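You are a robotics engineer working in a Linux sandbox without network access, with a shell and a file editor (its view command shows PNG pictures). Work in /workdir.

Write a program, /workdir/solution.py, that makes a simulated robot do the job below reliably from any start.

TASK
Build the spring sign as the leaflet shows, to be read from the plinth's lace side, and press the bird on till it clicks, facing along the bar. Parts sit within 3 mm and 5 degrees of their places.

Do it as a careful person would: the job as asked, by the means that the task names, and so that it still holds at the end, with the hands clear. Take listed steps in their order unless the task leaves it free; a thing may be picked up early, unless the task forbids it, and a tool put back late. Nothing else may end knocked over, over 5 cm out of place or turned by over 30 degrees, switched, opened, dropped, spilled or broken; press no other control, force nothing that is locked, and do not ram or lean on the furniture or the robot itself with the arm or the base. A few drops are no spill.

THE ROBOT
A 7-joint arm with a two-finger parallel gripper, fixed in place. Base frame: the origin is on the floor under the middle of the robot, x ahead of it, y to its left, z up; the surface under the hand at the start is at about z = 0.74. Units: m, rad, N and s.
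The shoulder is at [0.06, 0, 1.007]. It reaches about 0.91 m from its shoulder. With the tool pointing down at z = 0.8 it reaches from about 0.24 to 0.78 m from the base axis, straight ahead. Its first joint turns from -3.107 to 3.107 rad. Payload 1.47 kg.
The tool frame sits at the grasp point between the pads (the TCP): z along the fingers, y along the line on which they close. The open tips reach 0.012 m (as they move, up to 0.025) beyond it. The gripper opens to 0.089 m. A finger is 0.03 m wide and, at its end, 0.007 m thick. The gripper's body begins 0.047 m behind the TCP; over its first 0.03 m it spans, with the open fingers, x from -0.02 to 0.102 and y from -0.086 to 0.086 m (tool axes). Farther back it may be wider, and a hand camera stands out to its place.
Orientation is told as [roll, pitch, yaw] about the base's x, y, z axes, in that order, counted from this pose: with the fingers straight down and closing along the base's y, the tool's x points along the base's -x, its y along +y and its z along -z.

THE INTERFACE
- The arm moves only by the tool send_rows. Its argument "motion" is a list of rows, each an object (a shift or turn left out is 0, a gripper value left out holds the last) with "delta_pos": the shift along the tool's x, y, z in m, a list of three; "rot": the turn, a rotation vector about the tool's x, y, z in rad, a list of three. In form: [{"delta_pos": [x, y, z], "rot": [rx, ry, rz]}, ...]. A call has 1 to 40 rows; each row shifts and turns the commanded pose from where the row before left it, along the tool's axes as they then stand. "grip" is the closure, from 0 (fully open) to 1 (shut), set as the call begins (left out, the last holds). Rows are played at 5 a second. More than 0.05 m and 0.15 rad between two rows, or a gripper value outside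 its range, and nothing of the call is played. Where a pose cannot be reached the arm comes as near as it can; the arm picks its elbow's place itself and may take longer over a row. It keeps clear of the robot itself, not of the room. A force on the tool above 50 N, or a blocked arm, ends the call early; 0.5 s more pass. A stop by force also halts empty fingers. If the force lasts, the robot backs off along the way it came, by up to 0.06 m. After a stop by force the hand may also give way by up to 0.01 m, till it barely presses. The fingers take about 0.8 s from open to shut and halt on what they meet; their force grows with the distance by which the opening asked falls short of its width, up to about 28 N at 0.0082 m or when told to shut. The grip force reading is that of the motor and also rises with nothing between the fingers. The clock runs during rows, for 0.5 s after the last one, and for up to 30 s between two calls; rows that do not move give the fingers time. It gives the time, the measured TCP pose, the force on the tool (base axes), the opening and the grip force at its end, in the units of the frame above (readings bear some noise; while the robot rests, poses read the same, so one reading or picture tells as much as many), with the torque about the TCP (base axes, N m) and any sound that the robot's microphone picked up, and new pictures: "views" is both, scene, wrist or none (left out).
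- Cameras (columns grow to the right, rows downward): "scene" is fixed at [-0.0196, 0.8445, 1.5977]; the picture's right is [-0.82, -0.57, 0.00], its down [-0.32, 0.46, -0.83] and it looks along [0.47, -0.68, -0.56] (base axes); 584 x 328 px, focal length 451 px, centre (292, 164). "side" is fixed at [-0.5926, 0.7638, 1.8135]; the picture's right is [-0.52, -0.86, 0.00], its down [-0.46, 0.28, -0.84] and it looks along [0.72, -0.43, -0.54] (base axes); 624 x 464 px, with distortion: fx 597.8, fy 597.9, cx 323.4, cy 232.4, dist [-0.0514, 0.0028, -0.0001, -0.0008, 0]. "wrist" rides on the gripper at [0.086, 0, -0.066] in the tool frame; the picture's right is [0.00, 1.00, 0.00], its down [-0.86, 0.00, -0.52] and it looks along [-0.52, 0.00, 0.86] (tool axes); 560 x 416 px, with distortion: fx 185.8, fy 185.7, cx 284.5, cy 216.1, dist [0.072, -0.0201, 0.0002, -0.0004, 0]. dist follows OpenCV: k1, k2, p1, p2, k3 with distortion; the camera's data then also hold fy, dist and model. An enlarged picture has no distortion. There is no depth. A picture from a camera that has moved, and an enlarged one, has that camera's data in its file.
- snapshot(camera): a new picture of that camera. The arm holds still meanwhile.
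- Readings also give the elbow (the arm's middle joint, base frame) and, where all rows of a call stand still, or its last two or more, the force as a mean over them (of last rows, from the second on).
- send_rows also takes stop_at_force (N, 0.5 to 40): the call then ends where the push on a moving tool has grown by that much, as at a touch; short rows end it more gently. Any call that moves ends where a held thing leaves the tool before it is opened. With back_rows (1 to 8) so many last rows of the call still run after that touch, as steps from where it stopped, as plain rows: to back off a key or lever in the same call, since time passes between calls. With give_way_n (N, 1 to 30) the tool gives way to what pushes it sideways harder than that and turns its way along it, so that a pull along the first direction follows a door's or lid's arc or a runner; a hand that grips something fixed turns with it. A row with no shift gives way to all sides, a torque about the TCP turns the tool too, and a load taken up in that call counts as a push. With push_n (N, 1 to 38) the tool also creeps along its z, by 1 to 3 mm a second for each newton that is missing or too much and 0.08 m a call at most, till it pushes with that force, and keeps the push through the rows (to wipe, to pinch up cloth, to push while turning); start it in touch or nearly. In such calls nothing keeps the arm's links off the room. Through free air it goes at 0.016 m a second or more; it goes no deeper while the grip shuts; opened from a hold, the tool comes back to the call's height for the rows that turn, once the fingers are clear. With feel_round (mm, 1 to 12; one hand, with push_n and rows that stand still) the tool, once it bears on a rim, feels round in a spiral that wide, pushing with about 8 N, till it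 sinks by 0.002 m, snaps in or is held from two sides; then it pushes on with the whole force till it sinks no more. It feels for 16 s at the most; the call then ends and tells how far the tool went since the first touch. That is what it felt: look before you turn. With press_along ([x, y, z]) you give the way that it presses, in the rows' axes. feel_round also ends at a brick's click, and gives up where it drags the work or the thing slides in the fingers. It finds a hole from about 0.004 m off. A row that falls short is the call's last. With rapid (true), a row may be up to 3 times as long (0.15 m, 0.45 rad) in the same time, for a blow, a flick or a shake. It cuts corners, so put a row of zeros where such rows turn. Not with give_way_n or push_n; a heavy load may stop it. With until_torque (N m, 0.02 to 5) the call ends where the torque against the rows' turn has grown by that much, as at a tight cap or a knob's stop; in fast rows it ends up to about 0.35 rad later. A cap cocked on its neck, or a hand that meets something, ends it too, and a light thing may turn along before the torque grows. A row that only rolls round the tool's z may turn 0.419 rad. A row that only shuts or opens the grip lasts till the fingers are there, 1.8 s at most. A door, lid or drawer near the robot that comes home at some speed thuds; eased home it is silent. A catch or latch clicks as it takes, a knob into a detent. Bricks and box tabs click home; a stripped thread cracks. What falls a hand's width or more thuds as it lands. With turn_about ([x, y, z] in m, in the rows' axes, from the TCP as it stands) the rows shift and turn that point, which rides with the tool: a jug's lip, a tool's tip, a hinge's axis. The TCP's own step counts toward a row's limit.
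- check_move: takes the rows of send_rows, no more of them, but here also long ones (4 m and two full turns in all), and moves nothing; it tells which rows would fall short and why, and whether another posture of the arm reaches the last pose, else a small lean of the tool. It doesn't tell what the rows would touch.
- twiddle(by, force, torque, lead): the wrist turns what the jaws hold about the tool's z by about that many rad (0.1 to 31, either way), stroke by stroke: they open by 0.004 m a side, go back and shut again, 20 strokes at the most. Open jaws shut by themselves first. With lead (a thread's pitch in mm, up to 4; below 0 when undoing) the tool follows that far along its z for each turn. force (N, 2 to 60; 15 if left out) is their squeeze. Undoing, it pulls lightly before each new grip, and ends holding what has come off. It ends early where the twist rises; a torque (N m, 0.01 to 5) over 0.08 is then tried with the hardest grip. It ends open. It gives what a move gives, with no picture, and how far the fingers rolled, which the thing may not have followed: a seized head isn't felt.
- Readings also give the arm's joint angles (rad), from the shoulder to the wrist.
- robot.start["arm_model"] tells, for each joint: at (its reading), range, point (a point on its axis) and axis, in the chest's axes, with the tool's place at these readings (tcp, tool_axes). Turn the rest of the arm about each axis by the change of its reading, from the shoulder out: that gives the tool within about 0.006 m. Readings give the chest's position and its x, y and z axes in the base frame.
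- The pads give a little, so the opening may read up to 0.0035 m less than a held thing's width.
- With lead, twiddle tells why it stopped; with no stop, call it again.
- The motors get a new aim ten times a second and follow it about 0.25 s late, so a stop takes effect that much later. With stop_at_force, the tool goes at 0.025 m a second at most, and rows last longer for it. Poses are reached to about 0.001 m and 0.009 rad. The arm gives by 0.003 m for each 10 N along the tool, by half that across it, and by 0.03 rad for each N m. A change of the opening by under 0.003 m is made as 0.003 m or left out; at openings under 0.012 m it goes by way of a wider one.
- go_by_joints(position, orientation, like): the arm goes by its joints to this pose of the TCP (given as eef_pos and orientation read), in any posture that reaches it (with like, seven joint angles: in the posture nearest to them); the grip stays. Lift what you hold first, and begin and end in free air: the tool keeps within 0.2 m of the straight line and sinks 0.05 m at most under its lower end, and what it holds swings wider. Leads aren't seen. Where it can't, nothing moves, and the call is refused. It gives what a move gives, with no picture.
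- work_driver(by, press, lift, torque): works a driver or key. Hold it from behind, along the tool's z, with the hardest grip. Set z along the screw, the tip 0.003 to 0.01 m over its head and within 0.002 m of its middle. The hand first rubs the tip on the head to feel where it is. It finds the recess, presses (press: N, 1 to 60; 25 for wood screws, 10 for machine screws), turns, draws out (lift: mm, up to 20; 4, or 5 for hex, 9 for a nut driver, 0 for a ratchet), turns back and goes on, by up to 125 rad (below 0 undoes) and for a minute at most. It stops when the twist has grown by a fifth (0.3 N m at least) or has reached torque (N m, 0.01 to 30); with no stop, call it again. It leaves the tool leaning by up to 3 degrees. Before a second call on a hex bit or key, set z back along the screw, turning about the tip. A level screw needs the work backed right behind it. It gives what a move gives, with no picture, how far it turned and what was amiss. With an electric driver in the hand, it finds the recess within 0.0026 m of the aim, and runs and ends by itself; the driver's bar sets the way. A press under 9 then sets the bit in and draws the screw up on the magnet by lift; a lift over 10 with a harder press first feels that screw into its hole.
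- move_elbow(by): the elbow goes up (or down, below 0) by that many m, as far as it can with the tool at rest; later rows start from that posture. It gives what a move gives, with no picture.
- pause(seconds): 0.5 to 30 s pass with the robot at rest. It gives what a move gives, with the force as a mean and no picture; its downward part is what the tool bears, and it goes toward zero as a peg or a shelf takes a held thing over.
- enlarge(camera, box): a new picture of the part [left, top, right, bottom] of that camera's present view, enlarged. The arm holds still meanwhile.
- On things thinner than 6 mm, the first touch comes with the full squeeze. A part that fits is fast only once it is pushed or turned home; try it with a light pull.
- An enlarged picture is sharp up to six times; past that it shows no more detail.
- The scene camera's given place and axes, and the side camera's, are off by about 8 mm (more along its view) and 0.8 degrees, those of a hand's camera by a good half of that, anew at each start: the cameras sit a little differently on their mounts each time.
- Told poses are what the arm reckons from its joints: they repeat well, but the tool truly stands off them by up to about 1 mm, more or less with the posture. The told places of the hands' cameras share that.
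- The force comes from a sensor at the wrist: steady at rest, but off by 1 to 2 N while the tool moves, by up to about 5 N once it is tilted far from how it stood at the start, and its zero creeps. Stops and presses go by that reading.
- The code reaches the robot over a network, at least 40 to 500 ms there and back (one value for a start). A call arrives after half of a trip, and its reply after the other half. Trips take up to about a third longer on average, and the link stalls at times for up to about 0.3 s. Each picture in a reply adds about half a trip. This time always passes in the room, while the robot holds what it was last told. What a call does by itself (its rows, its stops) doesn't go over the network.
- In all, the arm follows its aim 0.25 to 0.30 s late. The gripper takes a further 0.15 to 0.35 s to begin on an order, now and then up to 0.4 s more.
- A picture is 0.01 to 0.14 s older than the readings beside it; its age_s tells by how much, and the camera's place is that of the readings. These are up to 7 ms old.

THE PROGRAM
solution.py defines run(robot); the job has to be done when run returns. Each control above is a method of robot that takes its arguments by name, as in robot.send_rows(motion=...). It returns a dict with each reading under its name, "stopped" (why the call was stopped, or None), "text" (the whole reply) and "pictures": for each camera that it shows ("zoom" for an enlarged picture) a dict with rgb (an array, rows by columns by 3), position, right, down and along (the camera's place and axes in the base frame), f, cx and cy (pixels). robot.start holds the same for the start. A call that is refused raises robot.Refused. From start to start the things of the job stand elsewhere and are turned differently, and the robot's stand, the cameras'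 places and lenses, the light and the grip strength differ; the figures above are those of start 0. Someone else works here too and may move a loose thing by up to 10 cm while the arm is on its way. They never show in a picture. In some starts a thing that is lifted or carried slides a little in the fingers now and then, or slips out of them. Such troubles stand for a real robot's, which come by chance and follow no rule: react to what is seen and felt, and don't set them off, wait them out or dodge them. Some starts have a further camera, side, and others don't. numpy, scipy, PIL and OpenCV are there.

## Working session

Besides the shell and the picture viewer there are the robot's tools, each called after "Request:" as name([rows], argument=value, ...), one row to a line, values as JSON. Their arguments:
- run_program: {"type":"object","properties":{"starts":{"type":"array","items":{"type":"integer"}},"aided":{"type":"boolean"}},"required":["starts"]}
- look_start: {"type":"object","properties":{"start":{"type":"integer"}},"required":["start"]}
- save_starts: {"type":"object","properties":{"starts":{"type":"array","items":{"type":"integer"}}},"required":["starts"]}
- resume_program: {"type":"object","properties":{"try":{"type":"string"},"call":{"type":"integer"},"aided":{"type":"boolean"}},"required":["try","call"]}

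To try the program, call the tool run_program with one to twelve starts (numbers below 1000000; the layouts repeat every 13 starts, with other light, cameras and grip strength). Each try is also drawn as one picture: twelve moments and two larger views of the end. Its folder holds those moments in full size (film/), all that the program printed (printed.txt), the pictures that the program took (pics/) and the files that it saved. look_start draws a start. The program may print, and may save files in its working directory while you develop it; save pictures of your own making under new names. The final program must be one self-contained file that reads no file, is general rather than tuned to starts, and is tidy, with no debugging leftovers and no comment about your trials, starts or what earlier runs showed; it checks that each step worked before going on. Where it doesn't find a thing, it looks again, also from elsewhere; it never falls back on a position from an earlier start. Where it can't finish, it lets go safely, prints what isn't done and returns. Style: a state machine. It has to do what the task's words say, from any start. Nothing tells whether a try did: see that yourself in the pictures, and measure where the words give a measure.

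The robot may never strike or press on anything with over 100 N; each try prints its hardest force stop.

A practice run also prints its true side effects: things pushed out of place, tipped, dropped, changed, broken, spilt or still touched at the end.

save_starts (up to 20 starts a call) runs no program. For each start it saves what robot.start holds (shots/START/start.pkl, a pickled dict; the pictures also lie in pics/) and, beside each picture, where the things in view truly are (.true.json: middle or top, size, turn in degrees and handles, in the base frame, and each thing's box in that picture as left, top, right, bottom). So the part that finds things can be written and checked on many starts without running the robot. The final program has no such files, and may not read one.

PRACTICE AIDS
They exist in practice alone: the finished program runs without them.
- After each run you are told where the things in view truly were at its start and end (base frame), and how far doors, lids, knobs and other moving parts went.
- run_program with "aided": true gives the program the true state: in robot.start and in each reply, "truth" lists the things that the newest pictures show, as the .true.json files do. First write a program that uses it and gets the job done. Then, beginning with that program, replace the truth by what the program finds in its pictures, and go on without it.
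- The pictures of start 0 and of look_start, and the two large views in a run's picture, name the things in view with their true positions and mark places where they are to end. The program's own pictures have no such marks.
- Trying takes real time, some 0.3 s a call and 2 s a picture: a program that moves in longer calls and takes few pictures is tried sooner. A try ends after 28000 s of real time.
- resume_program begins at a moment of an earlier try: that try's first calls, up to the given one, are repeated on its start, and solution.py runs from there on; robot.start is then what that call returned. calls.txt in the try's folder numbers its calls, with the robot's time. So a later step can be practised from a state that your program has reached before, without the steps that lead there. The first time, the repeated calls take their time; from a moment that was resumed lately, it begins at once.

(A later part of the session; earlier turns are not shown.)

```bash
cd /workdir && wc -l dev/[a-k]_*.py dev/z_note.py && cat build.sh && cat dev/h_machine.py
```

```text
    95 dev/a_geom.py
   149 dev/b_solid.py
    85 dev/c_cat.py
   222 dev/d_view.py
   256 dev/e_find.py
   201 dev/f_arm.py
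   378 dev/g_plan.py
   625 dev/h_machine.py
    68 dev/z_note.py
  2079 total
#!/bin/bash
# dev build: modules + notes (+ extra file)
cd /workdir && cat dev/[a-k]_*.py dev/z_note.py $1 > solution.py && python3 -c "import ast;ast.parse(open('solution.py').read())"


# ---------------------------------------------------------------- the state machine

class State(Enum):
    SURVEY = "find the plinth and the table"
    CALIBRATE = "measure the camera's mount and find the lace side"
    TAKE_STOCK = "see where every thing is now"
    CHOOSE = "choose the next part in the leaflet's order"
    LOCATE = "look at that part closely"
    PLAN = "choose a grasp, and where to leave the part"
    APPROACH = "go over the part and see that it is still there"
    GRIP = "take the part and lift it"
    CARRY = "bring the part over where it is to go"
    SET_DOWN = "put the part on the table"
    LINE_UP = "line the part up over its place"
    STRAIGHTEN = "straighten a part that sits askew in its place"
    HOOK_ON = "get both ends of the bar over the posts"
    SINK = "lower the part into its place"
    PRESS_ON = "press the bird on till it clicks"
    BACK_OUT = "lift the part off a rim, to try again"
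    LET_GO = "open and draw back"
    VERIFY = "see that the part sits in its place"
    INSPECT = "look the whole sign over"
    RECOVER = "get clear after trouble"
    FINISH = "let go, draw back and tell what is left"


TABLE_LEVEL = 0.74
OVERVIEW = [(0.46, 0.27), (0.66, 0.17), (0.66, -0.17), (0.46, -0.27), (0.46, 0.0)]
OVERVIEW_HEIGHT = 1.04
NEARLY_KNOWN = np.array([1.5 * MM, 1.5 * MM, 0.3 * MM, 0.001, 0.001, 0.02])
NEARLY_SEATED = np.array([2 * MM, 0.5 * MM, 3 * MM, 0.05, 0.05, 0.05])
AIMS = np.array([(0, 0), (0, 0), (1.5, 0), (-1.5, 0), (0, 1.5), (0, -1.5), (2, 2), (-2, -2), (2, -2), (-2, 2)]) * MM
HARDEST_PRESS = 38
FRESH_STARTS = (State.TAKE_STOCK, State.PLAN, State.RECOVER)
PATIENCE = 30    # so many fresh starts may go by before one more part is fitted


def station(x, y):
    """A tool pose high over the table, with the camera looking straight down."""
    return within_reach(frame((x, y, OVERVIEW_HEIGHT), tool_axes(0, 0.54)))


class SignBuilder:
    """Each state is a method that does one step, checks it, and gives the next state."""

    def __init__(self, robot):
        self.arm = Arm(robot)
        self.plinth = Thing("plinth", PLINTH, [])
        self.leaflet = Thing("leaflet", LEAFLET, ["white"], heart=(0, 0.03, 0.045))
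        self.holder = Thing("post holder", HOLDER, ["brown"], likenesses=HALF_TURNS)
        self.letters = [letter_part(name, slot) for slot, name in enumerate(LETTERS)]
        self.posts = [post_part("left post", 0), post_part("right post", 1)]
        self.bar = bar_part()
        self.bird = bird_part(self.bar)
        self.parts = [*self.letters, *self.posts, self.bar, self.bird]
        self.things = [self.plinth, self.leaflet, self.bar, self.holder, *self.letters, *self.posts, self.bird]
        self.level, self.table, self.views = TABLE_LEVEL, None, []
        self.part = self.move = self.held = self.idle_force = None
        self.calibrated = self.bar_has_room = False
        self.tries = self.most_fitted = self.overviews = self.sinkings = self.bar_shifts = 0
        self.inspected, self.doubted = [], set()

    def run(self, state=State.SURVEY):
        while state is not State.FINISH and self.tries < PATIENCE:
            note("state", self, state)
            self.tries += state in FRESH_STARTS
            try:
                state = getattr(self, state.name.lower())()
            except (Trouble, self.arm.robot.Refused) as trouble:
                print(f"Trouble while trying to {state.value}: {trouble}")
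                note("trouble", self, state.name, trouble, self.arm.tool)
                state = State.RECOVER
            if len(self.fitted()) > self.most_fitted:
                self.most_fitted, self.tries = len(self.fitted()), 0
        self.finish()

    def fitted(self):
        return [part for part in self.parts if part.fitted]

    # ---- moving

    def bodies(self, *but):
        return [thing.body for thing in self.things if thing.pose is not None and thing not in but]

    def bodies_near(self, part):
        return [thing.body for thing in self.fitted() if apart(thing.pose, part.pose)[0] < 0.15]

    def ways_to(self, goal, headroom):
        """The clear ways to the pose, and those of them that the joints can follow."""
        arm, holding = self.arm, self.held is not None
        ways = list(routes(arm, goal, self.bodies(self.part) if holding else self.bodies(), self.level + headroom,
                           (self.part.shape, self.held) if holding else None))
        return ways, (way for way in ways if arm.kinematics.can_follow(way, arm.joints))

    def unwind(self):
        """Go high over the near side of the table, and bring the joints back to their usual posture there."""
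        ways, smooth = self.ways_to(station(*OVERVIEW[-1]), 0.15)
        if ways:
            self.arm.follow(next(smooth, ways[0]))
            self.arm.unwind()
        note("unwound", self, self.arm.joints)

    def travel(self, goal, headroom=0.1):
        """Go to the pose over the things on the table."""
        arm = self.arm
        way = next(self.ways_to(goal, headroom)[1], None)
        if way is None or self.held is None and arm.twist()[0] > 2:
            self.unwind()
            way = next(self.ways_to(goal, headroom)[1], None)
        if way is None:
            raise Trouble("no clear way")
        note("from", self)
        arm.follow(way)
        arm.elbow_up()
        note("went", self, goal)
        if self.held is not None:
            self.part.pose = arm.tool @ self.held
        if apart(arm.tool, goal)[0] > 12 * MM or apart(arm.tool, goal)[1] > 0.1:
            raise Trouble("the arm fell short")

    def open_wide(self):
        if self.held is None and self.arm.opening < FULL_OPENING - 5 * MM:
            self.arm.open_to(FULL_OPENING)

    def pose_for(self, end):
        """The tool's pose that puts the held part at that pose."""
        return end @ inv(self.held)

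    def place_of(self, part):
        return self.plinth.pose @ part.place

    def seat_for(self, part):
        """Where the part can go in now: at its place, but for the bird, which follows the bar's peg."""
        place = self.place_of(part)
        return frame(apply(self.bar.pose, BAR_HEIGHT * UP), place[:3, :3]) if part is self.bird else place

    def is_lodged(self, part):
        """Whether the part is in its hole or on its peg, straight or not."""
        x, y, z = apply(inv(self.place_of(part)), part.pose[:3, 3])
        return np.hypot(x, y) < 10 * MM and abs(z) < 0.6 * part.sink and lean_of(part.pose) < 0.2

    def sits_well(self, part):
        middle = frame(part.shape.middle)
        distance, angle = min((apart(self.place_of(part) @ turn @ middle, part.pose @ middle)
                               for turn in part.likenesses), key=lambda gap: gap[1])
        if part.shape is POST:
            return distance < 3 * MM and lean_of(part.pose) < 1.6 * DEG
        return distance < 2.7 * MM and angle < 4 * DEG and (part is not self.bird or self.arm.clicks > 0)

    # ---- looking

    def overview(self):
        """Whole pictures of the table from high above it, from somewhat other places each time."""
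        shift = 0.04 * (self.overviews > 0) * rot((0, 0, 2.4 * self.overviews)) @ X_AXIS
        self.overviews, self.views = self.overviews + 1, []
        self.open_wide()
        for spot in OVERVIEW:
            with suppress(Trouble):
                self.travel(station(*(spot + shift[:2])), 0.15)
                self.views.append(self.arm.look())
        if len(self.views) < 3:
            raise Trouble("too few views of the table")

    def close_view(self, shape, pose, hiders, direction, margin=25 * MM):
        """An enlarged picture of the shape from about that direction, past the hiders; None if there is no such view."""
        tool = viewpoint(self.arm, shape, pose, unit(direction), self.bodies(), self.level + 0.11, hiders)
        if tool is None:
            return None
        self.travel(tool)
        return self.look_at(shape, pose, margin)

    def views_from_front(self, shape, pose, hiders):
        self.open_wide()
        ways = [self.plinth.pose[:3, :3] @ (side, -0.7, 1) for side in (0.6, -0.6)]
        views = [self.close_view(shape, pose, hiders, way) or self.close_view(shape, pose, [], way) for way in ways]
        if not any(views):
            raise Trouble("no view from the front")
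        return [view for view in views if view]

    def look_at(self, shape, pose, margin=8 * MM):
        return self.arm.look(apply(pose, shape.box_corners(margin)))

    def look_closely(self, part, pose, margin=8 * MM):
        """Enlarged pictures of the part at that pose, and of its details."""
        return [self.look_at(shape, pose, margin) for shape in (part.shape, *part.details)]

    def shows(self, thing, views):
        """How well the thing shows in the views where it is believed to be."""
        heart = apply(thing.pose, thing.heart)
        return likeness(thing, thing.pose, windows_at(thing, heart, views, self.bodies(thing)))

    def find(self, thing, views):
        """Look for the thing in the views.  Gives its lead over any other way that it might lie."""
        guess = thing.pose
        if thing in self.parts:
            thing.pose = self.place_of(thing)
            if self.shows(thing, views) > 0.3 and self.measure_seat(thing, views) > 0.7 and self.shows(thing, views) > 0.45:
                return 1.0
        thing.pose = None
        if thing in self.posts and self.find_in_holder(thing, views):
            return 1.0
        found = search(thing, views, self.bodies(), self.table, guess)
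        if not found or found[0][0] < 0.25:
            return 0.0
        best, thing.pose = found[0]
        return best - max((score for score, pose in found if not same_pose(thing, thing.pose, pose, 0.01, 0.5)), default=0)

    def find_in_holder(self, post, views):
        if self.holder.pose is None:
            return False
        taken = [other.pose for other in self.posts if other.pose is not None]
        for seat in sorted((self.holder.pose @ seat for seat in HOLDER_SEATS), key=lambda T: np.hypot(*T[:2, 3])):
            if all(apart(seat, pose)[0] > 15 * MM for pose in taken):
                post.pose, support = fit(POST, seat, views, ON_TABLE * (0.3, 0.3, 1, 10, 10, 0.001),
                                         others=self.bodies(post))
                if support > 0.4 and self.shows(post, views) > 0.35:
                    return True
        post.pose = None
        return False

    def move_plinth(self, pose):
        """Take that as the plinth's pose; what is fitted goes along with it."""
        for thing in self.fitted():
            thing.pose = pose @ inv(self.plinth.pose) @ thing.pose
        self.plinth.pose = pose

    def track_plinth(self, views):
        """Correct the plinth's pose by the views.  False if it doesn't show there."""
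        guesses = [self.plinth.pose @ frame((x * MM, y * MM, 0)) for x in (0, 4, -4) for y in (0, 4, -4)]
        posts = self.posts if all(post.fitted for post in self.posts) else []
        pose, support = fit_from(PLINTH_AND_POSTS if posts else PLINTH, guesses, views,
                                 NEARLY_KNOWN * (2, 2, 1, 1, 1, 1), 0.8, others=self.bodies(self.plinth, *posts))
        note("base", self, support, inv(self.plinth.pose) @ pose)
        if support > 0.6:
            self.move_plinth(pose)
        return support > 0.6

    def gauge_hold(self):
        """Measure how the part sits in the fingers.  Gives the pictures, or None if they don't tell."""
        part, tool = self.part, self.arm.tool
        if self.arm.opening < 5 * MM:
            raise Trouble(f"the {part.name} isn't between the fingers")
        views = self.look_closely(part, tool @ self.held, 12 * MM)
        note("data", self, "hold", views, self.held)
        pose, support = fit_held(part, self.held, views, self.bodies_near(part))
        note("hold", self, views[-1], pose, support)
        if support < (0.35 if same_pose(part, pose, tool @ self.held, 2 * MM, 0.02) else 0.5):
            return None
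        self.held, part.pose = inv(tool) @ pose, pose
        return views

    def measure_seat(self, part, views):
        """Take the part to be at its place, or proud or leaning there, and measure it.  Gives the support."""
        place = self.place_of(part)
        root = raised(place, PLINTH_TOP - HOLE_DEPTH - part.place[2, 3])
        guesses = [raised(place, share * part.sink) for share in (0, 0.25, 0.5, 0.75, 1)]
        guesses += [root @ turned(x * DEG, y * DEG) @ inv(root) @ place for x, y in product((0, 2.3, -2.3), repeat=2)][1:]
        doubt = NEARLY_SEATED * (1, 4 if part is self.bird else 1, 1, 1, 1, 0.001 if part.shape is POST else 1)
        part.pose, support = fit_from(part.shape, guesses, views, doubt, 0.8, others=self.bodies(part),
                                      pivot=None if part is self.bird else root)
        return support

    def has_gone(self, thing, view):
        """Whether the view shows that the thing is no longer where it was."""
        hidden = view.covered(self.bodies(thing)) | ~view.clear_of_hand
        shown = np.concatenate([view.mask(colour)[(view.outline(prisms, thing.pose) > 0) & ~hidden]
                                for colour, prisms in thing.painted.items()])
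        return len(shown) > 120 and shown.mean() < 0.25

    # ---- the states: getting to know the table

    def survey(self):
        self.overview()
        self.arm.camera.balance(np.vstack([view.raw for view in self.views]))
        score, self.plinth.pose = find_plinth(self.views, self.level)
        if score < 0.3:
            raise Trouble("the plinth doesn't show")
        self.table = Table(self.views, self.level)
        self.find(self.leaflet, self.views)
        return State.CALIBRATE

    def calibrate(self):
        camera, views, mount = self.arm.camera, [], self.arm.camera.mount
        top = apply(self.plinth.pose, PLINTH_TOP * UP)
        along = wrap(2 * (yaw_of(self.plinth.pose) - bearing_of(top) + np.pi / 2)) / 2 + bearing_of(top) - np.pi / 2
        for turn, tilt, slant, distance in ((-1.2, 0, 0.55, 0.3), (0, 0, 0.3, 0.26), (0.5, 0.5, 0, 0.28),
                                            (1.57, 0.6, -0.25, 0.27), (2.64, -0.3, 0.6, 0.3), (3.14, 0, 0.3, 0.26)):
            axes = tool_axes(along + turn, tilt)
            eye = top + distance * rot((0, 0, along + turn)) @ rot((0, slant, 0)) @ UP
            with suppress(Trouble):
                self.travel(within_reach(frame(eye - axes @ camera.mount[:3, 3], axes)), 0.15)
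                views.append(self.look_at(*self.plinth.body, 15 * MM))
        if len(views) < 4:
            raise Trouble("too few views of the plinth")
        pose, support = fit_mount(self.plinth.pose, views)
        shares = [lace_share(pose @ turn, views + self.views) for turn in HALF_TURNS]
        note("calibrated", self, support, shares, pose)
        if support < 0.85 or shares == [None, None]:
            camera.mount = mount
            raise Trouble("the views of the plinth don't agree")
        self.plinth.pose = pose @ HALF_TURNS[np.argmax([0.3 if share is None else share for share in shares])]
        self.level = self.table.level = pose[2, 3]
        self.leaflet.pose, self.calibrated = None, True
        return State.TAKE_STOCK

    def take_stock(self):
        if not self.views:
            self.overview()
        views, self.views = self.views, []
        note("data", self, "stock", views, None)
        if not self.track_plinth(views):
            self.refind_plinth(views)
        loose = [thing for thing in self.things[1:] if not thing.fitted and (self.held is None or thing is not self.part)]
        for thing in loose:
            if thing.pose is not None and self.shows(thing, views) < 0.4:
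                thing.pose = None
        for thing in loose:
            self.find(thing, views)
            note("found", self, thing, 0)
        return State.CHOOSE if self.held is None else State.CARRY

    def refind_plinth(self, views):
        _, pose = find_plinth(views, self.level)
        pose = min((pose @ turn for turn in HALF_TURNS), key=lambda T: apart(T, self.plinth.pose)[1])
        self.move_plinth(fit(PLINTH, pose, views, ON_TABLE, (6, 4, 3, 2))[0])
        if not self.track_plinth(views):
            raise Trouble("the plinth doesn't show")

    # ---- the states: taking a part

    def choose(self):
        part = self.part = next((part for part in self.parts if not part.fitted), None)
        if part in (self.bar, None) and self.inspected != self.fitted():
            return State.INSPECT
        if part is None:
            return State.FINISH
        if not self.bar_has_room and self.bar.pose is not None:
            self.bar_has_room = self.bar_shifts > 2 or self.plan_room_for_bar() is None
            if not self.bar_has_room:
                part = self.part = self.bar
                self.bar_shifts += 1
        if part.pose is None:
            return State.TAKE_STOCK
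        return State.VERIFY if self.is_lodged(part) else State.LOCATE

    def plan_room_for_bar(self):
        """A move of the bar away from the plinth, if the letters would bar the way to it later."""
        later = [(part.shape, self.plinth.pose @ part.place) for part in self.letters + self.posts]
        later += self.bodies(self.bar, *self.letters, *self.posts)
        return plan_shift(self.bar, self.bodies(self.bar), later, self.table, self.arm.kinematics)

    def locate(self):
        part, views = self.part, []
        self.open_wide()
        inward = unit((SHOULDER - part.pose[:3, 3]) * (1, 1, 0))
        face = part.pose[:3, 1] * np.sign(part.pose[:3, 1] @ inward)
        upright = lean_of(part.pose) < 0.3 and part.shape is not POST
        for turn in (-40, 40, 140, -140):
            direction = rot((0, 0, turn * DEG)) @ (face if upright else inward) * 0.8 + UP
            view = self.close_view(*part.body, self.bodies(part), direction)
            views += [view] * (view is not None)
            if len(views) < 2:
                continue
            note("data", self, "locate", views, part.pose)
            lead = self.find(part, views)
            note("located", self, views, lead)
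            if part.pose is None:
                return State.TAKE_STOCK
            if lead > 0.06:
                return State.VERIFY if self.is_lodged(part) else State.PLAN
        return State.TAKE_STOCK

    def plan(self):
        part = self.part
        if part is self.bar and not self.bar_has_room:
            self.move = self.plan_room_for_bar()
            self.bar_has_room = self.move is None
        else:
            self.move = plan_move(part, self.seat_for(part), self.bodies(part), self.table, self.arm.kinematics,
                                  direct=self.is_lodged(part))
        note("planned", self)
        return State.APPROACH if self.move else State.TAKE_STOCK

    def approach(self):
        part, move = self.part, self.move
        self.travel(raised(move.start @ move.grasp.entry, LIFT + 10 * MM))
        views = self.look_closely(part, move.start)
        note("data", self, "hover", views, move.start)
        part.pose, support = fit(part.shape, move.start, views, NEARLY_KNOWN, others=self.bodies(part))
        note("hover", self, views[0], part.pose, support)
        if support < 0.7:
            part.pose = None
            raise Trouble(f"the {part.name} isn't where it was")
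        wide = self.arm.look()
        note("data", self, "wide", [wide], None)
        for thing in (self.bar, self.holder, self.bird, *self.letters):
            near = thing.pose is not None and apart(thing.pose, part.pose)[0] < 0.15 + thing.shape.radius
            if near and not thing.fitted and (thing, part) not in self.doubted and self.has_gone(thing, wide):
                self.doubted.add((thing, part))
                raise Trouble(f"the {thing.name} isn't where it was")
        return State.GRIP

    def grip(self):
        arm, part, grasp = self.arm, self.part, self.move.grasp
        entry = part.pose @ grasp.entry
        arm.open_to(grasp.opening)
        arm.settle(raised(entry, LIFT))
        if arm.touch(entry, 5, 5 * MM):
            part.distrust(grasp)
            raise Trouble(f"the hand met something on its way down to the {part.name}")
        arm.settle(entry)
        arm.open_to(0)
        note("closed", self, entry)
        if abs(arm.opening - grasp.width) > 4 * MM:
            part.distrust(grasp)
            raise Trouble(f"the fingers didn't close on the {part.name} as they should")
        self.held = inv(arm.tool) @ part.pose if grasp.entry is grasp.tool else inv(grasp.tool)
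        self.sinkings = 0
        if self.move.final and self.is_lodged(part):
            return State.STRAIGHTEN
        arm.glide(raised(arm.tool, LIFT), 10 * MM)
        if not self.gauge_hold():
            part.distrust(grasp)
            self.move.end, self.move.final = self.move.start, False
        return State.CARRY

    # ---- the states: leaving a part

    def aim_at(self, place):
        """End the move at the place, turned the way that was planned."""
        move = self.move
        move.end = min((place @ turn for turn in self.part.likenesses), key=lambda T: apart(T, move.end)[1])

    def carry(self):
        part, move, bodies = self.part, self.move, self.bodies(self.part)
        if move.final:
            self.aim_at(self.seat_for(part))
        if plan_leaving(move.grasp, self.held, [move.end], bodies, self.level, self.arm.kinematics) is None:
            self.plan_aside()
        goal = self.pose_for(self.lookout())
        self.travel(goal, 0.1 if apart(self.arm.tool, goal)[0] > 0.1 else 0.02)
        return State.LINE_UP if move.final else State.SET_DOWN

    def lookout(self):
        """Where the held part waits over its goal, so that the camera sees both."""
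        part, move = self.part, self.move
        above = raised(move.end, 25 * MM + part.sink * move.final)
        if part is self.bar and move.final:
            return shifted(above, 50 * MM * (above @ inv(self.held))[:3, 0] - 80 * MM * self.plinth.pose[:3, 1])
        return above

    def plan_aside(self):
        """Change the move, so that the held part is put on the table."""
        part, move, bodies = self.part, self.move, self.bodies(self.part)
        end = plan_leaving(move.grasp, self.held, rest_poses(part, part.rests, bodies, self.table), bodies,
                           self.level, self.arm.kinematics)
        note("aside", self, end)
        if end is None:
            raise Trouble(f"no room to put the {part.name} down")
        move.end, move.final = end, False

    def set_down(self):
        arm, end = self.arm, self.move.end
        self.gauge_hold()
        arm.settle(self.pose_for(raised(end, 20 * MM)), tolerance=MM)
        touched = arm.touch(raised(arm.tool, -45 * MM), 2.5, 2.5 * MM)
        note("sunk", self, end)
        if not touched:
            raise Trouble(f"the {self.part.name} didn't meet the table")
        return State.LET_GO

    def line_up(self):
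        arm, part, move = self.arm, self.part, self.move
        views = self.gauge_hold()
        if views is None:
            self.plan_aside()
            return State.CARRY
        if part is self.bird:
            self.track_bar()
            arm.clicks = 0
        elif not self.track_plinth(views[:1]):
            raise Trouble("the plinth isn't where it was")
        self.aim_at(self.seat_for(part))
        if part is self.bar:
            arm.glide(self.pose_for(raised(move.end, part.sink + 25 * MM)))
        above = shifted(move.end, np.r_[AIMS[self.sinkings], part.sink + (4 if part is self.bar else 7) * MM])
        arm.settle(self.pose_for(above), self.held[None, :3, 3])
        note("lined", self, views[0], above)
        self.idle_force = arm.force
        return State.HOOK_ON if part is self.bar else State.SINK

    def straighten(self):
        self.idle_force = self.arm.force
        self.aim_at(self.place_of(self.part))
        self.arm.settle(self.pose_for(raised(self.move.end, self.proud_by() + MM)), self.held[None, :3, 3], 0.8 * MM)
        note("sunk", self, self.move.end)
        return State.SINK

    def track_bar(self):
        views = self.look_closely(self.bar, self.bar.pose)
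        pose, support = fit(*self.bar.body, views, NEARLY_KNOWN * (2, 2, 2, 1, 1, 1), others=self.bodies(self.bar))
        note("bar", self, support, inv(self.bar.pose) @ pose)
        note("pic", self, views[1], (BAR, pose))
        if support < 0.6:
            raise Trouble("the bar isn't where it was")
        self.bar.pose = pose

    def proud_by(self):
        """How far the held part is above its place."""
        return (self.arm.tool @ self.held)[2, 3] - self.move.end[2, 3]

    def hook_on(self):
        arm, idle_torque = self.arm, self.arm.torque
        for _ in range(6):
            arm.glide(raised(arm.tool, -1.7 * MM))
            if np.linalg.norm(arm.torque - idle_torque) > 0.25 or arm.force[2] - self.idle_force[2] > 4:
                note("sunk", self, self.move.end)
                return State.BACK_OUT
        return State.SINK

    def sink(self):
        arm, part = self.arm, self.part
        touched = arm.touch(raised(arm.tool, -self.proud_by() - 11 * MM), 5)
        note("sunk", self, self.move.end)
        slack = (7 if part.shape is POST else 3) * MM
        if touched and self.proud_by() > (slack if part is self.bird else 1.5 * MM):
            arm.press(8, **({"feel_round": 3} if part is not self.bar and self.proud_by() > slack else {}))
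            note("felt", self, self.move.end)
        if not touched or self.proud_by() > slack:
            return State.BACK_OUT
        if part is self.bird:
            return State.PRESS_ON
        arm.ease_off(self.upright(), self.idle_force)
        return State.LET_GO

    def upright(self):
        """The tool's pose with the held part at the end of its move."""
        return self.pose_for(self.move.end)

    def back_out(self):
        self.arm.glide(raised(self.arm.tool, self.part.sink + 25 * MM - self.proud_by()), 5 * MM)
        self.sinkings += 1
        if self.sinkings == len(AIMS):
            self.plan_aside()
        return State.CARRY

    def press_on(self):
        arm = self.arm
        for _ in range(25):
            if arm.clicks or arm.force[2] - self.idle_force[2] > HARDEST_PRESS:
                break
            arm.bear_down(self.upright(), 3 * MM)
            note("pushed", self, self.move.end)
        arm.ease_off(self.upright(), self.idle_force)
        note("eased", self, self.move.end)
        return State.LET_GO

    def let_go(self):
        arm = self.arm
        self.held, self.part.pose = None, self.move.end
        arm.open_to(self.move.grasp.opening)
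        arm.glide(raised(arm.tool, LIFT + 10 * MM), 10 * MM)
        return State.CHOOSE

    def verify(self):
        part = self.part
        views = self.views_from_front(*part.body, self.bodies(part))
        self.track_plinth(views)
        note("data", self, "verify", views, None)
        support = self.measure_seat(part, views)
        note("verified", self, views, support, part, self.place_of(part))
        part.fitted = support > 0.45 and self.sits_well(part)
        if part.fitted or support > 0.55:
            return State.CHOOSE if part.fitted else State.PLAN
        part.pose = None
        return State.TAKE_STOCK

    # ---- the states: trouble, and the end

    def inspect(self):
        views = self.views_from_front(PLINTH_AND_POSTS, self.plinth.pose, [])
        self.track_plinth(views)
        note("data", self, "inspect", views, None)
        bearers = self.posts * self.bar.fitted + [self.bar] * self.bird.fitted
        for part in [part for part in self.fitted() if part not in bearers]:
            pose, support = part.pose, self.measure_seat(part, views)
            note("verified", self, [], support, part, self.place_of(part))
            sound, part.pose = support > 0.45 and self.sits_well(part), pose
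            if not sound and (part, self.most_fitted) not in self.doubted:
                self.doubted.add((part, self.most_fitted))
                self.part = part
                return State.VERIFY
        self.inspected = self.fitted()
        return State.CHOOSE

    def recover(self):
        arm = self.arm
        if self.held is not None and arm.opening < 5 * MM:
            self.held = self.part.pose = None
        if self.held is None and arm.opening < FULL_OPENING - 5 * MM:
            arm.open_to(max(arm.opening + 12 * MM, self.move.grasp.opening))
        arm.glide(within_reach(raised(arm.tool, max(self.level + 0.2 - arm.tool[2, 3], 0.03))), 10 * MM)
        self.views = []
        return State.TAKE_STOCK if self.calibrated else State.SURVEY

    def finish(self):
        arm = self.arm
        if self.held is not None:
            with suppress(Trouble, arm.robot.Refused):
                self.plan_aside()
                self.carry()
            with suppress(Trouble, arm.robot.Refused):
                arm.touch(raised(arm.tool, self.level - arm.tool[2, 3]), 3)
            self.held = None
            arm.open_to(self.move.grasp.opening)
        with suppress(Trouble, arm.robot.Refused):
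            self.travel(station(*OVERVIEW[-1]), 0.15)
        missing = [part.name for part in self.parts if not part.fitted]
        print("Not done: " + ", ".join(missing) + "." if missing else "The sign is built.")


def run(robot):
    SignBuilder(robot).run()
```

```bash
cd /workdir && cat dev/g_plan.py
```

```text
# ---------------------------------------------------------------- keeping clear

FAR_APART = 40 * MM
CLEAR_MIDDLE, CLEAR_HALF = (0, -0.33), (1.3, 0.66)    # the wrist picture above the fingers, as slopes


def box_gaps(boxes, halves, bodies):
    """For each row of boxes (frames, and half sizes), its least gap to the things (shape and pose)."""
    gaps = np.full(len(boxes), FAR_APART)
    if not len(boxes) or not bodies:
        return gaps
    others = np.concatenate([pose @ shape.boxes for shape, pose in bodies])
    sizes = np.concatenate([shape.halves for shape, _ in bodies])
    offsets = np.einsum("knmi,mij->knmj", boxes[:, :, None, :3, 3] - others[:, :3, 3], others[:, :3, :3], optimize=True)
    rough = np.linalg.norm(np.maximum(np.abs(offsets) - sizes, 0), axis=3) - np.linalg.norm(halves, axis=1)[:, None]
    k, n, m = np.nonzero(rough < FAR_APART)
    own = boxes[k, n, :3, :3].transpose(0, 2, 1) @ others[m, :3, :3]
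    fixed = np.broadcast_to(np.eye(3), own.shape)
    crossed = np.cross(own[:, :, None], fixed[:, None]).reshape(-1, 9, 3)
    lines = unit(np.concatenate([own, fixed, crossed + 1e-6], 1))
    between = (np.abs(lines @ offsets[k, n, m, :, None]) - np.abs(lines) @ sizes[m, :, None]
               - np.abs(lines @ own.transpose(0, 2, 1)) @ halves[n, :, None])
    np.minimum.at(gaps, k, between.max(axis=(1, 2), initial=-1))
    return gaps


def lowest_points(boxes, halves):
    return (boxes[..., 2, 3] - (np.abs(boxes[..., 2, :3]) * halves).sum(-1)).min(-1)


def hand_boxes(tools, opening, load=None):
    """The boxes of the hand, the wrist and the load (its shape, and its pose in the tool) at each tool pose."""
    hand, tools = hand_shape(opening), np.asarray(tools)
    boxes, halves = [tools[:, None] @ hand.boxes, wrist_links(tools)[0][:, None]], [hand.halves, [WRIST_HALF]]
    if load:
        boxes.append(tools[:, None] @ load[1] @ load[0].boxes)
        halves.append(load[0].halves)
    return np.concatenate(boxes, 1), np.concatenate(halves)


def within_reach(tool):
    """The pose, drawn in toward the shoulder as far as the arm needs."""
    while wrist_links(tool[None])[1][0] > WRIST_REACH - 5 * MM:
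        tool = shifted(tool, 5 * MM * unit((SHOULDER - tool[:3, 3]) * (1, 1, 0.3)))
    return tool


def swept(start, goal, spin):
    """Row poses from start to goal, with the heading turning by spin."""
    (lean, heading), (last_lean, _) = lean_and_heading(start), lean_and_heading(goal)
    count = int(max(apart(start, goal)[0] / (30 * MM), (abs(spin) + np.linalg.norm(last_lean - lean)) / 0.12)) + 1
    return [frame(start[:3, 3] + s * (goal[:3, 3] - start[:3, 3]),
                  rot(lean + s * (last_lean - lean)) @ tool_axes(heading + s * spin))
            for s in np.arange(1, count + 1) / count]


def routes(arm, goal, bodies, floor, load=None):
    """For each way of turning, row poses up, across and down to the goal, as low as clears things and floor."""
    start = arm.tool
    turn = wrap(lean_and_heading(goal)[1] - lean_and_heading(start)[1])
    roll = arm.joints[6] + bearing_of(goal[:3, 3]) - bearing_of(start[:3, 3])
    spins = sorted(turn + 2 * np.pi * np.array([-1, 0, 1]), key=lambda s: max(abs(roll - s), 3.0) + 0.01 * abs(s))
    for spin in spins[:2]:
        for height in np.arange(min(start[2, 3], goal[2, 3]), max(start[2, 3], 1.2), 25 * MM):
            a, b = (within_reach(raised(T, height - T[2, 3])) if height > T[2, 3] else T for T in (start, goal))
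            boxes, halves = hand_boxes([a] + swept(a, b, spin), arm.opening, load)
            if lowest_points(boxes, halves).min() > floor and box_gaps(boxes, halves, bodies).min() > 18 * MM:
                yield swept(start, a, 0) * (a is not start) + swept(a, b, spin) + swept(b, goal, 0) * (b is not goal)
                break


def viewpoint(arm, shape, pose, direction, bodies, floor, hiders):
    """A tool pose whose camera sees all of the shape from about that direction, or None."""
    point, distance = apply(pose, shape.middle), 0.21 + 0.3 * shape.radius
    ways = np.array([UP] + [rot((0, 0, a * DEG)) @ rot((0, b * DEG, 0)) @ UP
                            for a in range(0, 360, 20) for b in (15, 30, 45)])
    ways = ways[[not any(hider.hides(apply(inv(at), [point]), apply(inv(at), point + distance * way))[0]
                         for hider, at in hiders) for way in ways]]
    outward, heading, mount = bearing_of(point), lean_and_heading(arm.tool)[1], arm.camera.mount
    corners, options = apply(pose, shape.box_corners()) - point, []
    for turn in np.arange(-120, 121, 30) * DEG:
        for tilt in (0, 0.3, 0.6):
            R = tool_axes(outward + turn, tilt)
            for way in ways:
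                x, y, z = -way @ R @ mount[:3, :3]
                if abs(x) < 0.6 * z and -0.7 * z < y < 0.1 * z:
                    place, seen = point + distance * way - R @ mount[:3, 3], (corners - distance * way) @ R @ mount[:3, :3]
                    cut_off = np.abs(seen[:, :2] / np.maximum(seen[:, 2:], MM) - CLEAR_MIDDLE) - CLEAR_HALF
                    cost = (3 * np.linalg.norm(way - direction) + 0.1 * abs(turn) + 0.3 * abs(x)
                            + 0.15 * abs(wrap(outward + turn - heading)) + 20 * max(abs(place[1]) - 0.45, 0)
                            + 4 * max(cut_off.max(), 0))
                    options.append((cost, frame(place, R)))
    costs, tools = np.array([cost for cost, _ in options]), np.array([tool for _, tool in options]).reshape(-1, 4, 4)
    boxes, halves = hand_boxes(tools, arm.opening)
    free = np.flatnonzero((wrist_links(tools)[1] < WRIST_REACH - 10 * MM) & (lowest_points(boxes, halves) > floor))
    best, least = None, np.inf
    for k in sorted(free[box_gaps(boxes[free], halves, bodies) > 25 * MM], key=costs.item):
        if costs[k] < least and (cost := costs[k] + 3 * arm.kinematics.strain(tools[k])) < least:
            best, least = tools[k], cost
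    return best


# ---------------------------------------------------------------- grasps

HALF_TURNS = [np.eye(4), turned(z=np.pi)]


class Grasp:
    """Where the tool sits in a part's frame, the part's width there, and how poor a hold that is.

    final is the added cost of fitting the part with this grasp, None if it only serves for moving it.
    A slanted grasp comes in askew, and the pads tip the part as they close.
    """

    def __init__(self, tool, width, opening, cost, final):
        self.tool, self.width, self.opening, self.cost, self.final = tool, width, opening, cost, final
        self.entry = tool

    def slanted(self, angle):
        pivot = frame((tip_of(self.width) - 8 * MM) * UP)
        other = Grasp(self.tool, self.width, self.opening + 6 * MM, self.cost + 8 * abs(angle), self.final)
        other.entry = self.tool @ pivot @ turned(x=angle) @ inv(pivot)
        return other


def pinches(closing, width, bearing, angles, floors=(), least=0.4, final=None, cost=0.0, gap=9, down=-UP):
    """Grasps that close along an axis of the part, with the fingers leaning from down by each of the angles.

    The pads cover as much of the bearing points as they can (that share at least) and stay off the
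    floors, given as (normal, offset).  final gives the cost of fitting from the angle and the camera's side.
    """
    across, grasps = np.abs(np.cross(closing, down)), []
    shifts = np.array([(a, b) for a in np.arange(-24, 25) for b in np.arange(-20, 30, 0.5)])
    for angle in angles:
        z = np.sin(angle * DEG) * across + np.cos(angle * DEG) * down
        x = np.cross(closing, z)
        tips = bearing.mean(0) + shifts @ [x, z]
        for normal, offset in floors:
            tips = tips[tips @ normal - 16 * abs(x @ normal) - (width / 2 + 7) * abs(closing @ normal) >= offset]
        sideways, back = np.abs((tips @ x)[:, None] - bearing @ x), (tips @ z)[:, None] - bearing @ z
        cover = np.clip(np.minimum(16 - sideways, np.minimum(back, 41 - back)) / 4, 0, 1).mean(1)
        if len(tips) and cover.max() >= least:
            tip = tips[np.argmax(cover - 1e-4 * (back.mean(1) + sideways.mean(1)))]
            for side in (1, -1):
                tool = frame(tip * MM - tip_of(width * MM) * z, np.c_[side * x, side * closing, z])
                grasps.append(Grasp(tool, width * MM, (width + 2 * gap) * MM, cost + 0.5 * (1 - cover.max()),
                                    final and final(angle, np.sign(side * x @ across))))
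    return grasps


def patch(axis, u0, u1, z0, z1):
    """Points (mm) of a rectangle in the plane of that axis and z."""
    return np.array([u * axis + z * UP for u in np.linspace(u0, u1, 7) for z in np.linspace(z0, z1, 7)])


def floor_of(shape, rest, margin=2.2):
    """The table as a floor in the frame of a part that rests that way."""
    return rest[2, :3], (shape.corners @ rest[2, :3]).min() / MM + margin


class Part(Thing):
    """A thing to be fitted: its place on the plinth, how deep it sinks there, and how it can be held."""

    def __init__(self, name, shape, colours, rests, place, sink, grasps, likenesses=(np.eye(4),), details=()):
        super().__init__(name, shape, colours, rests, likenesses)
        self.place, self.sink, self.grasps = place, sink, grasps
        self.details = details    # small features that need a picture of their own

    @lru_cache(None)
    def fouled_grasps(self, up):
        """With that direction of the part pointing up, which grasps the open hand can't come down to."""
        X, fouled = self.shape.edges[0][::4], []
        X = np.vstack([X - height * MM * np.array(up) for height in range(0, 61, 10)])
        for grasp in self.grasps:
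            hand = hand_shape(grasp.opening)
            off = np.abs(apply(inv(grasp.entry), X)[:, None] - hand.boxes[:, :3, 3]) - hand.halves
            fouled.append(off.max(2).min() < 1.5 * MM)
        return np.array(fouled)

    def distrust(self, grasp):
        """Make the grasp, and those much like it, less likely to be chosen again."""
        for other in self.grasps:
            distance, angle = apart(other.entry, grasp.entry)
            other.cost += 0.8 * (distance < 10 * MM and angle < 0.15)


def letter_part(name, slot):
    shape, tulip = LETTERS[name], name == "tulip"
    rests = [np.eye(4), turned(x=93.6 * DEG), turned(x=-93.6 * DEG), turned(y=90 * DEG), turned(y=-90 * DEG)]
    standing, back, face, right, left = (floor_of(shape, rest) for rest in rests)
    figure, base = patch(X_AXIS, -12, 12, 43, 76), patch(Y_AXIS, -9, 9, 1, 19)
    leans = range(-50, 51, 5)

    def final(angle, side):
        return 0.03 * abs(angle) if side > 0 and abs(angle) <= 15 else None

    high = pinches(Y_AXIS, 12, patch(X_AXIS, -10, 10, 68, 80), leans, cost=0.4, gap=10)
    high += pinches(X_AXIS, 28 if tulip else 42, patch(Y_AXIS, -4, 4, *((72, 80) if tulip else (61, 71))), leans, cost=0.5)
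    grasps = pinches(Y_AXIS, 12, figure, leans, final=final, gap=10) + high
    grasps += [grasp.slanted(sign * 10 * DEG) for grasp in high for sign in (1, -1)]
    grasps += pinches(X_AXIS, 44, base, leans, [standing], 0.2, cost=0.3)
    for sign, side, flat in ((1, right, face), (-1, left, back)):
        grasps += pinches(Y_AXIS, 12, figure, sign * np.arange(30, 121, 10), [side], cost=0.1)
        grasps += pinches(X_AXIS, 44, base, sign * np.arange(25, 71, 5), [standing, flat], 0.08, cost=0.3)
        grasps += pinches(X_AXIS, 44, base, sign * np.arange(50, 131, 10), [flat], 0.2, cost=0.3)
    place = frame((SLOT_X[slot], 0, PLINTH_TOP - SLOT_DEPTH))
    return Part(name, shape, [p.colour for p in shape.prisms[:-1]], rests, place, SLOT_DEPTH, grasps,
                HALF_TURNS if tulip else HALF_TURNS[:1])


def post_part(name, hole):
    rests = [np.eye(4), turned(y=90 * DEG)]
    top, lying = patch(X_AXIS, 0, 0, 92, 119), [floor_of(POST, rests[1], 1.7)]
    grasps = pinches(Y_AXIS, 12, top, range(-45, 46, 5), final=lambda angle, side: 0.01 * abs(angle))
    grasps += pinches(Y_AXIS, 12, top, range(30, 71, 5), lying, 0.08, lambda angle, side: 0.01 * angle, 0.3)
    grasps += pinches(Y_AXIS, 12, patch(X_AXIS, 0, 0, 50, 70), range(50, 131, 10), lying, 0.08)
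    ends = [np.eye(4), frame(POST_LENGTH * UP) @ turned(x=np.pi)]
    likenesses = [end @ turned(z=a * DEG) for end in ends for a in range(0, 360, 15)]
    place = frame((HOLE_X[hole], 0, PLINTH_TOP - HOLE_DEPTH))
    return Part(name, POST, ["white"], rests, place, HOLE_DEPTH, grasps, likenesses, [POST_TOP])


def bar_part():
    grasps = []
    for (cost, low), gap in product(((0.0, 10), (0.15, 18), (0.4, 25), (1.0, 30)), (6, 3.5)):
        grasps += pinches(Y_AXIS, 22, patch(X_AXIS, -10, 10, low, 35), (-15, 0, 15), cost=cost + 0.3 * (gap < 6), gap=gap,
                          final=lambda angle, side: 0.03 * abs(angle))
    grasps += [grasp.slanted(angle * DEG) for grasp in grasps for angle in (-14, -7, 7, 14)]
    place = frame((0, 0, PLINTH_TOP - HOLE_DEPTH + POST_LENGTH - BAR_HOLE_DEPTH))
    return Part("bar", BAR, ["white"], [np.eye(4)], place, BAR_HOLE_DEPTH, grasps, HALF_TURNS, [PEG])


def bird_part(bar):
    rests = [np.eye(4), turned(x=99 * DEG), turned(x=-99 * DEG)]
    beak_and_tail = np.array([(0, -2, 36), (0, 2, 36), (0, -4, 39.5), (0, 4, 39.5)])
    head_and_foot = np.array([(x, y, 22.25) for x in (6, 10, 14) for y in (-3, 0, 3)])
    grasps = pinches(Y_AXIS, 12, patch(X_AXIS, -10, 12, 17, 36), range(-40, 41, 10), [(UP, 14)], gap=10,
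                     final=lambda angle, side: (0.0 if side > 0 else 0.2) if angle == 0 else None)
    for sign, rest in ((-1, rests[1]), (1, rests[2])):
        floor = [floor_of(BIRD, rest, 1.7)]
        grasps += pinches(X_AXIS, 55, beak_and_tail, sign * np.arange(25, 141, 5), floor, 0.2, cost=0.3, gap=7)
        grasps += pinches(rest[1, :3].round(6) * sign, 44.5, head_and_foot, range(-45, 46, 5), floor, 0.2,
                          cost=0.8, gap=8, down=-rest[2, :3])
    return Part("bird", BIRD, ["orange"], rests, raised(bar.place, BAR_HEIGHT), PEG_HEIGHT, grasps)


# ---------------------------------------------------------------- choosing the next move of a part

REGRASP_COST = 3.0
LIFT = 50 * MM


def tool_costs(tools, grasp_width, opening, bodies, level):
    """How awkward each tool pose is for taking or leaving a part from above; infinite where it can't be."""
    z = tools[:, :3, 2]
    tilt = np.arccos(np.clip(-z[:, 2], -1, 1))
    outward = unit((tools[:, :3, 3] - SHOULDER) * (1, 1, 0))
    inward = np.maximum(-(z * outward).sum(1), 0)
    stretch = np.maximum(wrist_links(tools)[1], wrist_links(tools + frame(LIFT * UP) - np.eye(4))[1])
    costs = (0.4 * tilt ** 2 + 2 * inward + 15 * np.maximum(stretch - 0.615, 0) + 10 * np.maximum(0.3 - stretch, 0)
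             + 0.3 * ((tools[:, :3, 0] * outward).sum(1) < -0.95))
    usable = np.flatnonzero((tilt < 68 * DEG) & (inward < 0.45) & (stretch < WRIST_REACH) & (stretch > 0.24))
    usable = usable[lowest_points(*hand_boxes(tools[usable], grasp_width)) > level + 1.2 * MM]
    gaps = np.full(len(tools), -1.0)
    gaps[usable] = FAR_APART
    for height in (0, LIFT / 2, LIFT, 2 * LIFT):
        boxes, halves = hand_boxes(tools[usable] + frame(height * UP) - np.eye(4), opening)
        gaps[usable] = np.minimum(gaps[usable], box_gaps(boxes, halves, bodies))
        usable = usable[gaps[usable] > 1.5 * MM]
    return np.where(gaps > 1.5 * MM, costs + 2.5 * np.maximum(1 - gaps / (12 * MM), 0) ** 2, np.inf)


def grasp_costs(part, poses, bodies, level, wanted=None, taking=False):
    """The cost of each of the part's grasps (columns) at each of the poses (rows)."""
    costs = np.full((len(poses), len(part.grasps)), np.inf)
    chosen = [k for k in range(len(part.grasps)) if wanted is None or wanted[k]]
    for width, opening in {(part.grasps[k].width, part.grasps[k].opening) for k in chosen}:
        group = [k for k in chosen if part.grasps[k].width == width and part.grasps[k].opening == opening]
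        held = np.array([part.grasps[k].entry if taking else part.grasps[k].tool for k in group])
        for first in range(0, len(poses), 12):
            tools = (np.array(poses[first:first + 12])[:, None] @ held).reshape(-1, 4, 4)
            costs[first:first + 12, group] = tool_costs(tools, width, opening, bodies, level).reshape(-1, len(group))
    costs[np.array([part.fouled_grasps(tuple(pose[2, :3].round(1))) for pose in poses], bool).reshape(costs.shape)] = np.inf
    return costs + [grasp.cost for grasp in part.grasps]


def free_spots(near, bodies, table, count=3):
    """Roomy spots on the table within easy reach, those near the given point first."""
    spots = np.array([(x, y, table.level + 20 * MM) for x in np.arange(0.34, 0.66, 0.02)
                      for y in np.arange(-0.44, 0.45, 0.02)])
    spots = spots[[table.margin(spot) > 90 * MM and 0.36 < np.hypot(*(spot - SHOULDER)[:2]) < 0.64 for spot in spots]]
    room = np.full(len(spots), 0.12)
    for shape, pose in bodies:
        local = apply(inv(pose), spots)
        room = np.minimum(room, np.linalg.norm(local - np.clip(local, shape.lo, shape.hi), axis=1))
    chosen = []
    for k in np.argsort(0.08 * np.linalg.norm(spots - near, axis=1) - room):
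        if room[k] > 45 * MM and all(np.linalg.norm(spots[k] - spot) > 0.12 for spot in chosen):
            chosen.append(spots[k])
    return chosen[:count]


def roomy(part, poses, bodies, table):
    """Those of the poses at which the part is well on the table and clear of the things."""
    gaps = box_gaps(np.array(poses).reshape(-1, 1, 4, 4) @ part.shape.boxes, part.shape.halves, bodies)
    return [pose for pose, gap in zip(poses, gaps) if gap > 15 * MM
            and min(map(table.margin, apply(pose, [part.shape.lo, part.shape.hi]))) > 30 * MM]


def rest_poses(part, rests, bodies, table):
    """Poses in which the part may be set down on the way."""
    choices = product(free_spots(part.pose[:3, 3], bodies, table), rests, np.arange(0, 360, 30) * DEG)
    return roomy(part, [part.resting(rest, yaw, spot, table.level) for spot, rest, yaw in choices], bodies, table)


class Move:
    """Take the part at one pose with a grasp, and leave it at another; final if that is its place."""

    def __init__(self, grasp, start, end, final):
        self.grasp, self.start, self.end, self.final = grasp, start, end, final


def cheapest_move(part, starts, taking, ends, leaving, places, kinematics):
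    """The move of least cost that the arm can reach, or None.  The first few ends are the part's places."""
    checked = set()
    while np.isfinite(total := taking.min(0) + leaving.min(0, initial=np.inf)).any():
        g = total.argmin()
        i, j, grasp = taking[:, g].argmin(), leaving[:, g].argmin(), part.grasps[g]
        if ("taking", i, g) not in checked:
            checked.add(("taking", i, g))
            taking[i, g] += 2 * kinematics.strain(starts[i] @ grasp.entry)
        elif ("leaving", j, g) not in checked:
            checked.add(("leaving", j, g))
            leaving[j, g] += 2 * kinematics.strain(ends[j] @ grasp.tool)
        else:
            note("cost", None, total[g])
            return Move(grasp, starts[i], ends[j], j < places)
    return None


def plan_move(part, place, bodies, table, kinematics, direct=False):
    """The first move of the cheapest way to the place, setting the part down between grasps if need be."""
    starts = [part.pose @ turn for turn in part.likenesses]
    places = [place @ turn for turn in part.likenesses if turn[2, 2] > 0]
    final = np.array([np.inf if grasp.final is None else grasp.final for grasp in part.grasps])
    taking = grasp_costs(part, starts, bodies, table.level, taking=True)
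    ends, leaving = places, grasp_costs(part, places, bodies, table.level, np.isfinite(final)) + final
    if not direct and (taking.min(0) + leaving.min(0)).min() > REGRASP_COST:
        stops = rest_poses(part, part.rests[1:] if part.shape is POST else part.rests, bodies, table)
        onward = leaving.min(0)
        square = np.array([grasp.entry is grasp.tool for grasp in part.grasps])
        at_stops = grasp_costs(part, stops, bodies, table.level, square | np.isfinite(taking.min(0)))
        for _ in range(3):
            by_stop = at_stops + (at_stops + onward)[:, square].min(1, keepdims=True) + REGRASP_COST
            onward = np.minimum(onward, by_stop.min(0, initial=np.inf))
        ends, leaving = places + stops, np.vstack([leaving, by_stop])
    return cheapest_move(part, starts, taking, ends, leaving, len(places), kinematics)


def plan_shift(part, bodies, later, table, kinematics):
    """A short move that keeps the part easy to take once the things stand as they will later; None if needless."""
    offsets = sorted(product(range(-60, 61, 30), range(-70, 71, 10)), key=lambda xy: np.hypot(*xy))
    stops = roomy(part, [part.pose @ frame((x * MM, y * MM, 0)) for x, y in offsets], bodies, table)
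    here, *there = grasp_costs(part, [part.pose, *stops], later, table.level, taking=True).min(1)
    if here < min(there, default=np.inf) + 1.0:
        return None
    taking = grasp_costs(part, [part.pose], bodies, table.level, taking=True)
    leaving = grasp_costs(part, stops, bodies, table.level, np.isfinite(taking[0]))
    leaving += np.array([[cost + 4 * apart(part.pose, stop)[0]] for cost, stop in zip(there, stops)]).reshape(-1, 1)
    return cheapest_move(part, [part.pose], taking, stops, leaving, 0, kinematics)


def plan_leaving(grasp, held, ends, bodies, level, kinematics):
    """The best of the poses to leave a part at, as it really sits in the fingers; or None."""
    tools = np.array(ends).reshape(-1, 4, 4) @ inv(held)
    costs = tool_costs(tools, grasp.width, grasp.opening, bodies, level)
    return next((ends[k] for k in np.argsort(costs)
                 if np.isfinite(costs[k]) and kinematics.posture(tools[k]) is not None), None)
```

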